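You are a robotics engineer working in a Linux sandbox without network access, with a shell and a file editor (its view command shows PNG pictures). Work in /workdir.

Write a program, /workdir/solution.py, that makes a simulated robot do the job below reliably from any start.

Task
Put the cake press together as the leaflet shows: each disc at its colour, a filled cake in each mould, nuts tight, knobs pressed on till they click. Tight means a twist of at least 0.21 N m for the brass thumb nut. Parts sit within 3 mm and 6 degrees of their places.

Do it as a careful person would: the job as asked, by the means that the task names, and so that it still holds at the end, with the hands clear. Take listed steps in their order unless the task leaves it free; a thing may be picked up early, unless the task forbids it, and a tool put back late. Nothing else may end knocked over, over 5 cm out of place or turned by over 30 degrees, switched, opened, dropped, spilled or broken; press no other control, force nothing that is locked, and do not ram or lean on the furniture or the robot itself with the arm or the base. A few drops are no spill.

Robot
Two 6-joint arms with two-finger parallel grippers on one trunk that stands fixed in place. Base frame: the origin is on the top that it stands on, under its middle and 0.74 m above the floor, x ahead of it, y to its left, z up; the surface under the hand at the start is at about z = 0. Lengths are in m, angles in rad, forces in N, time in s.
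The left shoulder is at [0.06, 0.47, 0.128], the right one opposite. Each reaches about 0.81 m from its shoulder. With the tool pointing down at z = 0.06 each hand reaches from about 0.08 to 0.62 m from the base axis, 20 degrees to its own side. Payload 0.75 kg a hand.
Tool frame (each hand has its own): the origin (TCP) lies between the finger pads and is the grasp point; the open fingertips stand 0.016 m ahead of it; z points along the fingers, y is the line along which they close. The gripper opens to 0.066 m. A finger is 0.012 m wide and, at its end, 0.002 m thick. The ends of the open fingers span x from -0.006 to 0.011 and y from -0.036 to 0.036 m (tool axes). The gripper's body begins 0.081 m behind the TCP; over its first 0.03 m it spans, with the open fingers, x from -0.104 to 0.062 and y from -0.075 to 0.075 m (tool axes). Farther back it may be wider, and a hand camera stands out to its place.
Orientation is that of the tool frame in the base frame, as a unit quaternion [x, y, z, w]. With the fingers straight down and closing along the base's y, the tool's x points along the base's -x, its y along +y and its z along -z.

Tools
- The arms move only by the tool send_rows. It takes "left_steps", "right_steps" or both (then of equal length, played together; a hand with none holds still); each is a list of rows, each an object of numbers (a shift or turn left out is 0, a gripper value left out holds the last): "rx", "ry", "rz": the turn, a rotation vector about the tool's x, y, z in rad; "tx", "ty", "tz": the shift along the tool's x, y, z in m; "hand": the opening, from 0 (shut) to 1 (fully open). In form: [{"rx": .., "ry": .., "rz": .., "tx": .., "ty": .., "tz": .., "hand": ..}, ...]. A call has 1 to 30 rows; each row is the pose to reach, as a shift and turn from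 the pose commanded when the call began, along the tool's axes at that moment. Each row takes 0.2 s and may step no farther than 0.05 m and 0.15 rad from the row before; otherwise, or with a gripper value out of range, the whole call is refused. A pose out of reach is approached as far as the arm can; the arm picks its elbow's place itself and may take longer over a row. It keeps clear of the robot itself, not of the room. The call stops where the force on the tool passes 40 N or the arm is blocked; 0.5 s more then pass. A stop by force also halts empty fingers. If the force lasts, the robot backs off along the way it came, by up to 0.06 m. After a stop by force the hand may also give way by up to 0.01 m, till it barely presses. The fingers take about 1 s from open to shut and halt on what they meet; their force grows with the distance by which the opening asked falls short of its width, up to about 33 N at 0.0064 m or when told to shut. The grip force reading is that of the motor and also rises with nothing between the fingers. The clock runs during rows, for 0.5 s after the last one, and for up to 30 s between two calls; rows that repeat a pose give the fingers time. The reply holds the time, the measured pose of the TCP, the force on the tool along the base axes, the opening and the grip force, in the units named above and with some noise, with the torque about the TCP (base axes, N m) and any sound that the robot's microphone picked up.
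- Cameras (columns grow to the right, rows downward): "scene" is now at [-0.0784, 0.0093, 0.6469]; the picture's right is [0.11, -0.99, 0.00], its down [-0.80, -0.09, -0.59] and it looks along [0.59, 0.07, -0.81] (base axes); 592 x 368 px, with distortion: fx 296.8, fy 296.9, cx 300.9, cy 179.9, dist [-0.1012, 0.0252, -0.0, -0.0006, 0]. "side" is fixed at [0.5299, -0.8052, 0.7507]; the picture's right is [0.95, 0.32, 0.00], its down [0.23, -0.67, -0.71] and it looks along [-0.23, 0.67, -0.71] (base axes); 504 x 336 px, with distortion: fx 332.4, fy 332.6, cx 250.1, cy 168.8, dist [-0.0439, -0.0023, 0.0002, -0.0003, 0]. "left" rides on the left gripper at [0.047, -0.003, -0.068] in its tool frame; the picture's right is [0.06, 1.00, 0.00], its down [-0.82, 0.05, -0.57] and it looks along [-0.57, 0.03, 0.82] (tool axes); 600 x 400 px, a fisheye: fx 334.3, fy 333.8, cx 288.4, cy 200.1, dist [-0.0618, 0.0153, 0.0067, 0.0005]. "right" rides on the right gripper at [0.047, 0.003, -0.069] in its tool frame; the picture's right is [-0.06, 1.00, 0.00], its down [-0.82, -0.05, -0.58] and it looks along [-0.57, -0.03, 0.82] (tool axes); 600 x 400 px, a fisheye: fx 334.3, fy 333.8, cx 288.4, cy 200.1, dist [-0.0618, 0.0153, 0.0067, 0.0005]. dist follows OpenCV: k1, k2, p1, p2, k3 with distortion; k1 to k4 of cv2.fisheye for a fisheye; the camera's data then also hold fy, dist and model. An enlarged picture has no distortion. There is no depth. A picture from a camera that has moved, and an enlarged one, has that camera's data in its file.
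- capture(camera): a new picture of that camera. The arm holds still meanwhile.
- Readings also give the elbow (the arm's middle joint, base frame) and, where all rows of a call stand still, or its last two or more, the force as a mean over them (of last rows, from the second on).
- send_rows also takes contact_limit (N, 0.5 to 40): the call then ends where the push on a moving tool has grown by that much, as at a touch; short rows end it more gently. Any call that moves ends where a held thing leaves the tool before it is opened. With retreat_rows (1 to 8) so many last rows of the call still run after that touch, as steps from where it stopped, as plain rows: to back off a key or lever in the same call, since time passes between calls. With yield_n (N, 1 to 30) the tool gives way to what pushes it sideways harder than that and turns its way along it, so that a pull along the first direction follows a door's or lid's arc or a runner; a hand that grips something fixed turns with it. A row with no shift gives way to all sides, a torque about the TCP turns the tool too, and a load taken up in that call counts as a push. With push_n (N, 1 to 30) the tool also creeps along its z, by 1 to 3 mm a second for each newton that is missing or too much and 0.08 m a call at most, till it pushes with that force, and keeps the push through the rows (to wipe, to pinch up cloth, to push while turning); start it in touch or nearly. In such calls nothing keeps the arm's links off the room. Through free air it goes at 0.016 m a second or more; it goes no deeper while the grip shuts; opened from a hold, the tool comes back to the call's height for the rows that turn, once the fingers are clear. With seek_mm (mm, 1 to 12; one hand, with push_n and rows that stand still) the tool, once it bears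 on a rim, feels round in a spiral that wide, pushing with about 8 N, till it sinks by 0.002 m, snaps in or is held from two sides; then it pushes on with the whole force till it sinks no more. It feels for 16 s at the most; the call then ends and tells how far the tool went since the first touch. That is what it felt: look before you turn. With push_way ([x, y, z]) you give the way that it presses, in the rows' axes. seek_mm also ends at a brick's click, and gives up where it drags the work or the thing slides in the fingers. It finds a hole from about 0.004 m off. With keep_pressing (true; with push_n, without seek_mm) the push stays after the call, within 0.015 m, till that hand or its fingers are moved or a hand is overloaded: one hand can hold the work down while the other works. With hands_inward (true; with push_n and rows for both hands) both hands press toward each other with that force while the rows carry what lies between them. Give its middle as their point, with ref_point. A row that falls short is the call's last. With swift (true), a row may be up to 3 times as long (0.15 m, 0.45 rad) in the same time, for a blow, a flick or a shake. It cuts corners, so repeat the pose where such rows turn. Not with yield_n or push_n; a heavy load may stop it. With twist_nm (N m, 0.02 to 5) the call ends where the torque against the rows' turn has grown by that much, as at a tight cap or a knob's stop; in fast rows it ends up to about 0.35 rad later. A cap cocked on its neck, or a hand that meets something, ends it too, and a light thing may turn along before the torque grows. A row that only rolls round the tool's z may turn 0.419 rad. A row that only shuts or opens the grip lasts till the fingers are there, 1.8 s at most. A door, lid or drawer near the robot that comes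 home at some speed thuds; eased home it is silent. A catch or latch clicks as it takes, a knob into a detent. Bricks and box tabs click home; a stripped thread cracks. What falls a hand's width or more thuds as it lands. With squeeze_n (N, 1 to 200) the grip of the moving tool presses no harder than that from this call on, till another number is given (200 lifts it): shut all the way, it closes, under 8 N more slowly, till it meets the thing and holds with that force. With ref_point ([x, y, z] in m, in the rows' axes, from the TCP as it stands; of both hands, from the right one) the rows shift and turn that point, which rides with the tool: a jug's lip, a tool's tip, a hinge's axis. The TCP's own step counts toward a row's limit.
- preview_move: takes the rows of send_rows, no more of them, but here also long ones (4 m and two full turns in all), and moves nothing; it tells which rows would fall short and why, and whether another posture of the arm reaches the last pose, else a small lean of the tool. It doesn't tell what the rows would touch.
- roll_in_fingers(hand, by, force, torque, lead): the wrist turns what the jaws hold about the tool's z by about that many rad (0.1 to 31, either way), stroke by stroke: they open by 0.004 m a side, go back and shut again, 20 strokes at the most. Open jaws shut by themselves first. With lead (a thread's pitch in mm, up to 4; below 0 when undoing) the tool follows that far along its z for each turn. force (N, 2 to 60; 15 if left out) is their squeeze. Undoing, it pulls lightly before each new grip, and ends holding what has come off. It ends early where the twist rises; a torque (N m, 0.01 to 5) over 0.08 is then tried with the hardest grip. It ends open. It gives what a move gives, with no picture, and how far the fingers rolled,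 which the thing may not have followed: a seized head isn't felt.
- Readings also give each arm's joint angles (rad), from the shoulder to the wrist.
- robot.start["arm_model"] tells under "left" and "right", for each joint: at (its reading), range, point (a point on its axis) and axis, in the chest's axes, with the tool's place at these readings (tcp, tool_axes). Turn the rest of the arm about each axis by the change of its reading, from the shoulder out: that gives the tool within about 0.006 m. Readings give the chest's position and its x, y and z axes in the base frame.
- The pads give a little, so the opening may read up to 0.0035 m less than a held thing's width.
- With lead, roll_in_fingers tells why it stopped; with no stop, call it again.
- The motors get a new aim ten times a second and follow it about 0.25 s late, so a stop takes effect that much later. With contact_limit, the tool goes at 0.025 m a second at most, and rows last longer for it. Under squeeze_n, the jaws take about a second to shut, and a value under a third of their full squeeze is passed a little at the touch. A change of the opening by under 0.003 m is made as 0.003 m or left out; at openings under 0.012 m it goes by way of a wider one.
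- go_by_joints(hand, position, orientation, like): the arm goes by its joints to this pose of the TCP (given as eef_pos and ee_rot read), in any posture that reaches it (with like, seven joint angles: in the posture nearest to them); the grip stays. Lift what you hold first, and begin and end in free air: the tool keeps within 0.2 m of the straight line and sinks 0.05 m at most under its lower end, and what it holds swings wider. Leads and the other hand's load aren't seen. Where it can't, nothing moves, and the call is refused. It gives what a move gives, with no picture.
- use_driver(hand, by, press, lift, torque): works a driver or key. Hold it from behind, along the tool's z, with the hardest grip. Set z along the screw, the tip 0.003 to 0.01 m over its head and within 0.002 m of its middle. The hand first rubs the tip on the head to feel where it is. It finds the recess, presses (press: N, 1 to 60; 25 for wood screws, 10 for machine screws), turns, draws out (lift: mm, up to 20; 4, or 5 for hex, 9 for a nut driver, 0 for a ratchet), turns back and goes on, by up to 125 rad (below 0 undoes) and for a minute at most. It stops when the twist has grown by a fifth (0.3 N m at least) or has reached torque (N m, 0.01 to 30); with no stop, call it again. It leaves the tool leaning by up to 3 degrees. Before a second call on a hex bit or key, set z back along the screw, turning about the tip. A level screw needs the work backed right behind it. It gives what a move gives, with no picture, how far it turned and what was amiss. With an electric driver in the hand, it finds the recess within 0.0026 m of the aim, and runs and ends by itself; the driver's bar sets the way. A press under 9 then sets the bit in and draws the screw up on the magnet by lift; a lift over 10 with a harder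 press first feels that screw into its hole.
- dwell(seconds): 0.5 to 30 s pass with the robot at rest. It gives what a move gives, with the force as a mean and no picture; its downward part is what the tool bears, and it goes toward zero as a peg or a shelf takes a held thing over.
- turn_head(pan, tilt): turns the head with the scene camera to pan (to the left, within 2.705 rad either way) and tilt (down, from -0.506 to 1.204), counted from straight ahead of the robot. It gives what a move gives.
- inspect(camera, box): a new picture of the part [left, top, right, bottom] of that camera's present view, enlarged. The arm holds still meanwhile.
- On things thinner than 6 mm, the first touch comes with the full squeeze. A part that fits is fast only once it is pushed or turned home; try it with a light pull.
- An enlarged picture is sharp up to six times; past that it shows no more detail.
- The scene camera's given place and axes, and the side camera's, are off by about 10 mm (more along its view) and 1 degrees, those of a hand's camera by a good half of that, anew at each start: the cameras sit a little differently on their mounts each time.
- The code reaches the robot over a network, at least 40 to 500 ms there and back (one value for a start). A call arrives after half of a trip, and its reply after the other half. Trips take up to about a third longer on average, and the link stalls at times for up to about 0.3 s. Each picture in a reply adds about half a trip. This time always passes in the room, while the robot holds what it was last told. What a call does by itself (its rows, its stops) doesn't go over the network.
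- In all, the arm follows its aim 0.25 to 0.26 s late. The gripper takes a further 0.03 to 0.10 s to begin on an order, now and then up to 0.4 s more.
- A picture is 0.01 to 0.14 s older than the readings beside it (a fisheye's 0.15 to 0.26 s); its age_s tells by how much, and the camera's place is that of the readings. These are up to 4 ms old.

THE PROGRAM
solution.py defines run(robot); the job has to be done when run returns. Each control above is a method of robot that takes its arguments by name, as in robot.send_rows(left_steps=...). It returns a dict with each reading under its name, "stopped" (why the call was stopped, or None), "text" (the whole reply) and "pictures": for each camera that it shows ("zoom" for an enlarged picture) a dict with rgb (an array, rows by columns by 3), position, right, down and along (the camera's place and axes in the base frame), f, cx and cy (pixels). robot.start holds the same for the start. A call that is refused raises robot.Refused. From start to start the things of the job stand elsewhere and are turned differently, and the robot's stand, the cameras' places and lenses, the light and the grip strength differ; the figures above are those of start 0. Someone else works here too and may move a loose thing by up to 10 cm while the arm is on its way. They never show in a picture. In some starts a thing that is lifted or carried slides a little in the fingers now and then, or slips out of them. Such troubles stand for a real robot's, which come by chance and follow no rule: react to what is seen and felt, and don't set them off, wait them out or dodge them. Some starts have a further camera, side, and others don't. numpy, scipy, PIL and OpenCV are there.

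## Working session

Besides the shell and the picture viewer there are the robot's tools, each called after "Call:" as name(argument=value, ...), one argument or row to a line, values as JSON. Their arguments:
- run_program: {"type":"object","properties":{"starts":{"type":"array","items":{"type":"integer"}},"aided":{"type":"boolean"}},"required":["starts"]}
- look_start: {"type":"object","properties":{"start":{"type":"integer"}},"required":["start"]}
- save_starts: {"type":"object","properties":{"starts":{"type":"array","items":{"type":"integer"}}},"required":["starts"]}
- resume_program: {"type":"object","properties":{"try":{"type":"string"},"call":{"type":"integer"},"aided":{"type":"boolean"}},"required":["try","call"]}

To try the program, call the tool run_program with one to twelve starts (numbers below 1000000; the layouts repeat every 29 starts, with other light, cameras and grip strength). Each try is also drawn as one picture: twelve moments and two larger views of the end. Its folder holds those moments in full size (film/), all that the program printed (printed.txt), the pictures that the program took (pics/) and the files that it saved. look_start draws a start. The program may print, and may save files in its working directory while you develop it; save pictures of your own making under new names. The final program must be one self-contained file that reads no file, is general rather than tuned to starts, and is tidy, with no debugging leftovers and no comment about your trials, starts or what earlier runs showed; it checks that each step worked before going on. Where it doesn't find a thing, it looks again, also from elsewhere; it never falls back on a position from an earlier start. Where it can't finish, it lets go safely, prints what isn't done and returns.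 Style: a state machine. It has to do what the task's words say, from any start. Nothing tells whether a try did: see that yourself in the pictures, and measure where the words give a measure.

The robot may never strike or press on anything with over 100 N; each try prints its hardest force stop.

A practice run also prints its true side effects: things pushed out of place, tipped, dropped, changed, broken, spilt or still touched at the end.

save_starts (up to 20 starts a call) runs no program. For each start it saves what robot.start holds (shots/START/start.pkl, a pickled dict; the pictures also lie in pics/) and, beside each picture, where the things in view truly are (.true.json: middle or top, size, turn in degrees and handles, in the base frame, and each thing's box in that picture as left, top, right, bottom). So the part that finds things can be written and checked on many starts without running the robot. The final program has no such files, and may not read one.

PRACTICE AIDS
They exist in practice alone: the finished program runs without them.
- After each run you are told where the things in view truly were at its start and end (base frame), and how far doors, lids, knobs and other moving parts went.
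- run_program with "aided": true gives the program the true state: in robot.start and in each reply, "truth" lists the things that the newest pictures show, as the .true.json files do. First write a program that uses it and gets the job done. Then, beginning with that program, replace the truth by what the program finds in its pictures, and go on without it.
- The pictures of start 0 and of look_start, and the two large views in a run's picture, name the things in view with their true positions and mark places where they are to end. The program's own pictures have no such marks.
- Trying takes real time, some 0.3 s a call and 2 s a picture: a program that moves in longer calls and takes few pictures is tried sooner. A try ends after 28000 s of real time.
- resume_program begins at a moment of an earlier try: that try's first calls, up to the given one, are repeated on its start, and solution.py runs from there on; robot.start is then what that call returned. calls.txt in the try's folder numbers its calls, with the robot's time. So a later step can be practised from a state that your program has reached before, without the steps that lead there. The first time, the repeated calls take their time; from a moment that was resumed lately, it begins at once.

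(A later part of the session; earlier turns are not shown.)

View /workdir/view/b.png

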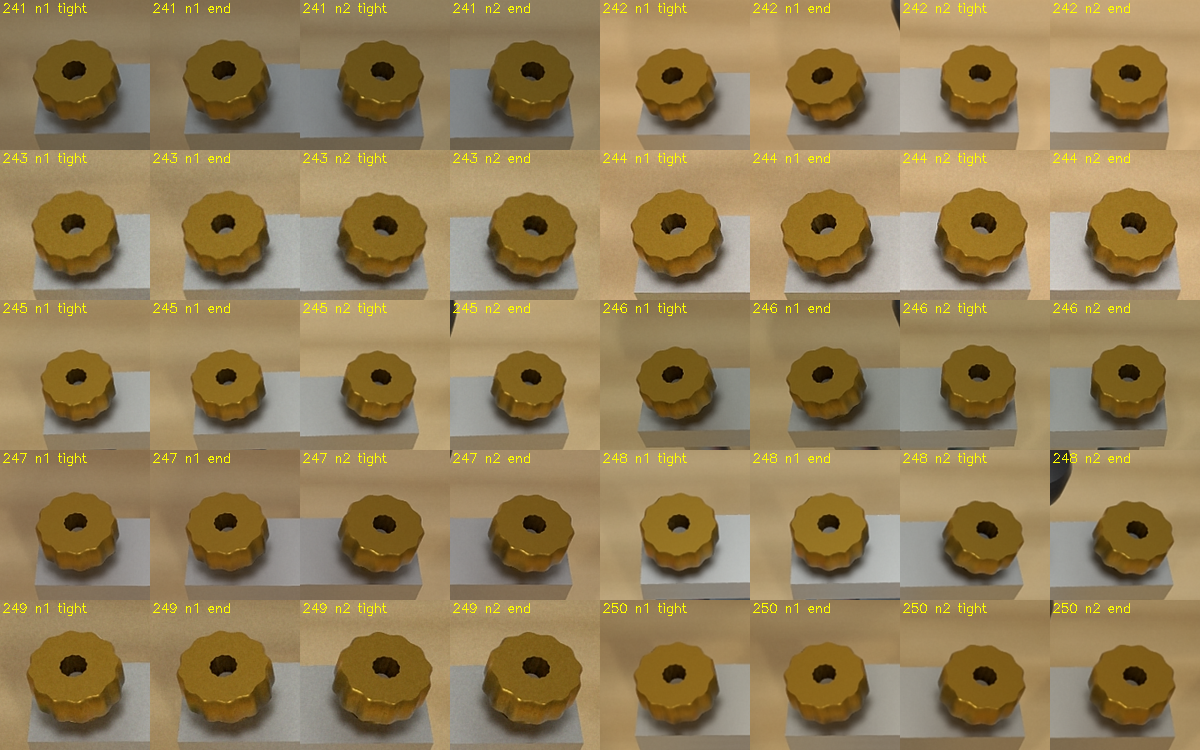

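View /workdir/view/a.png

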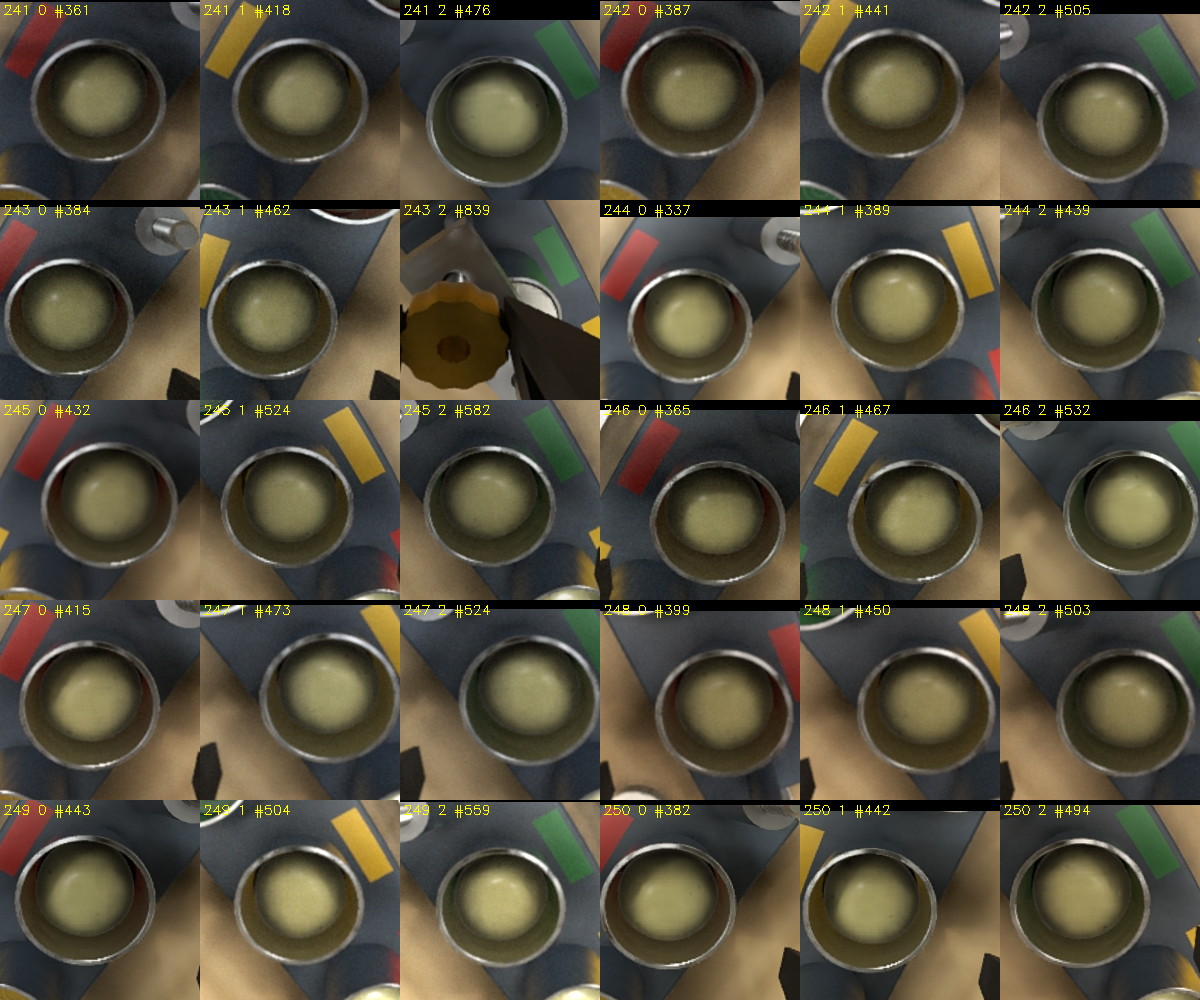

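View /workdir/view/c.png

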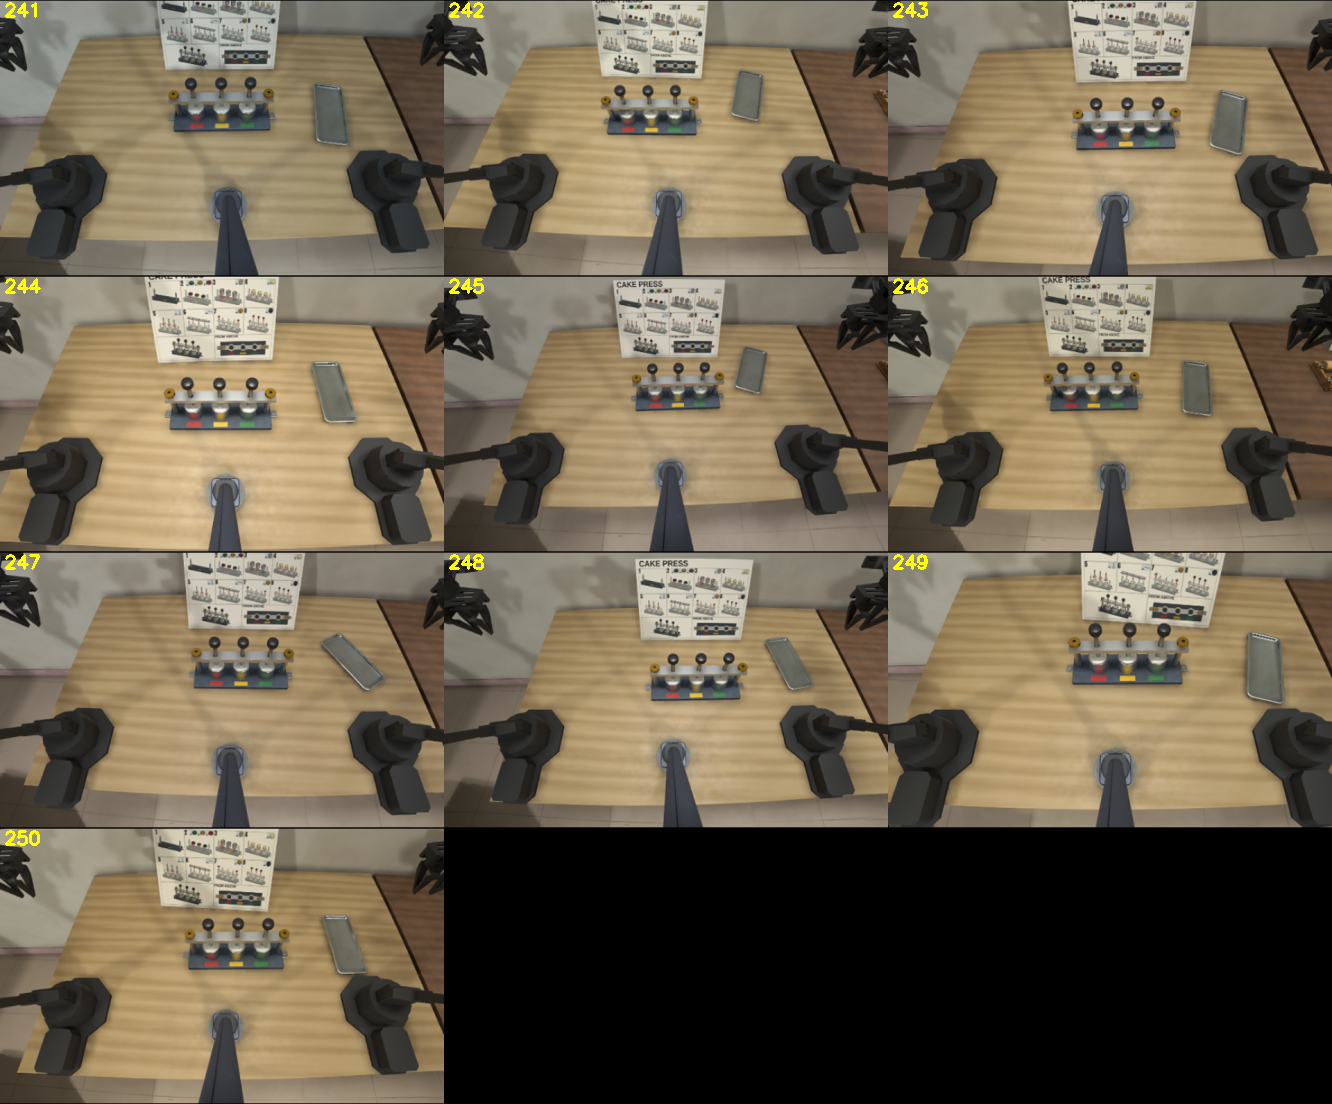

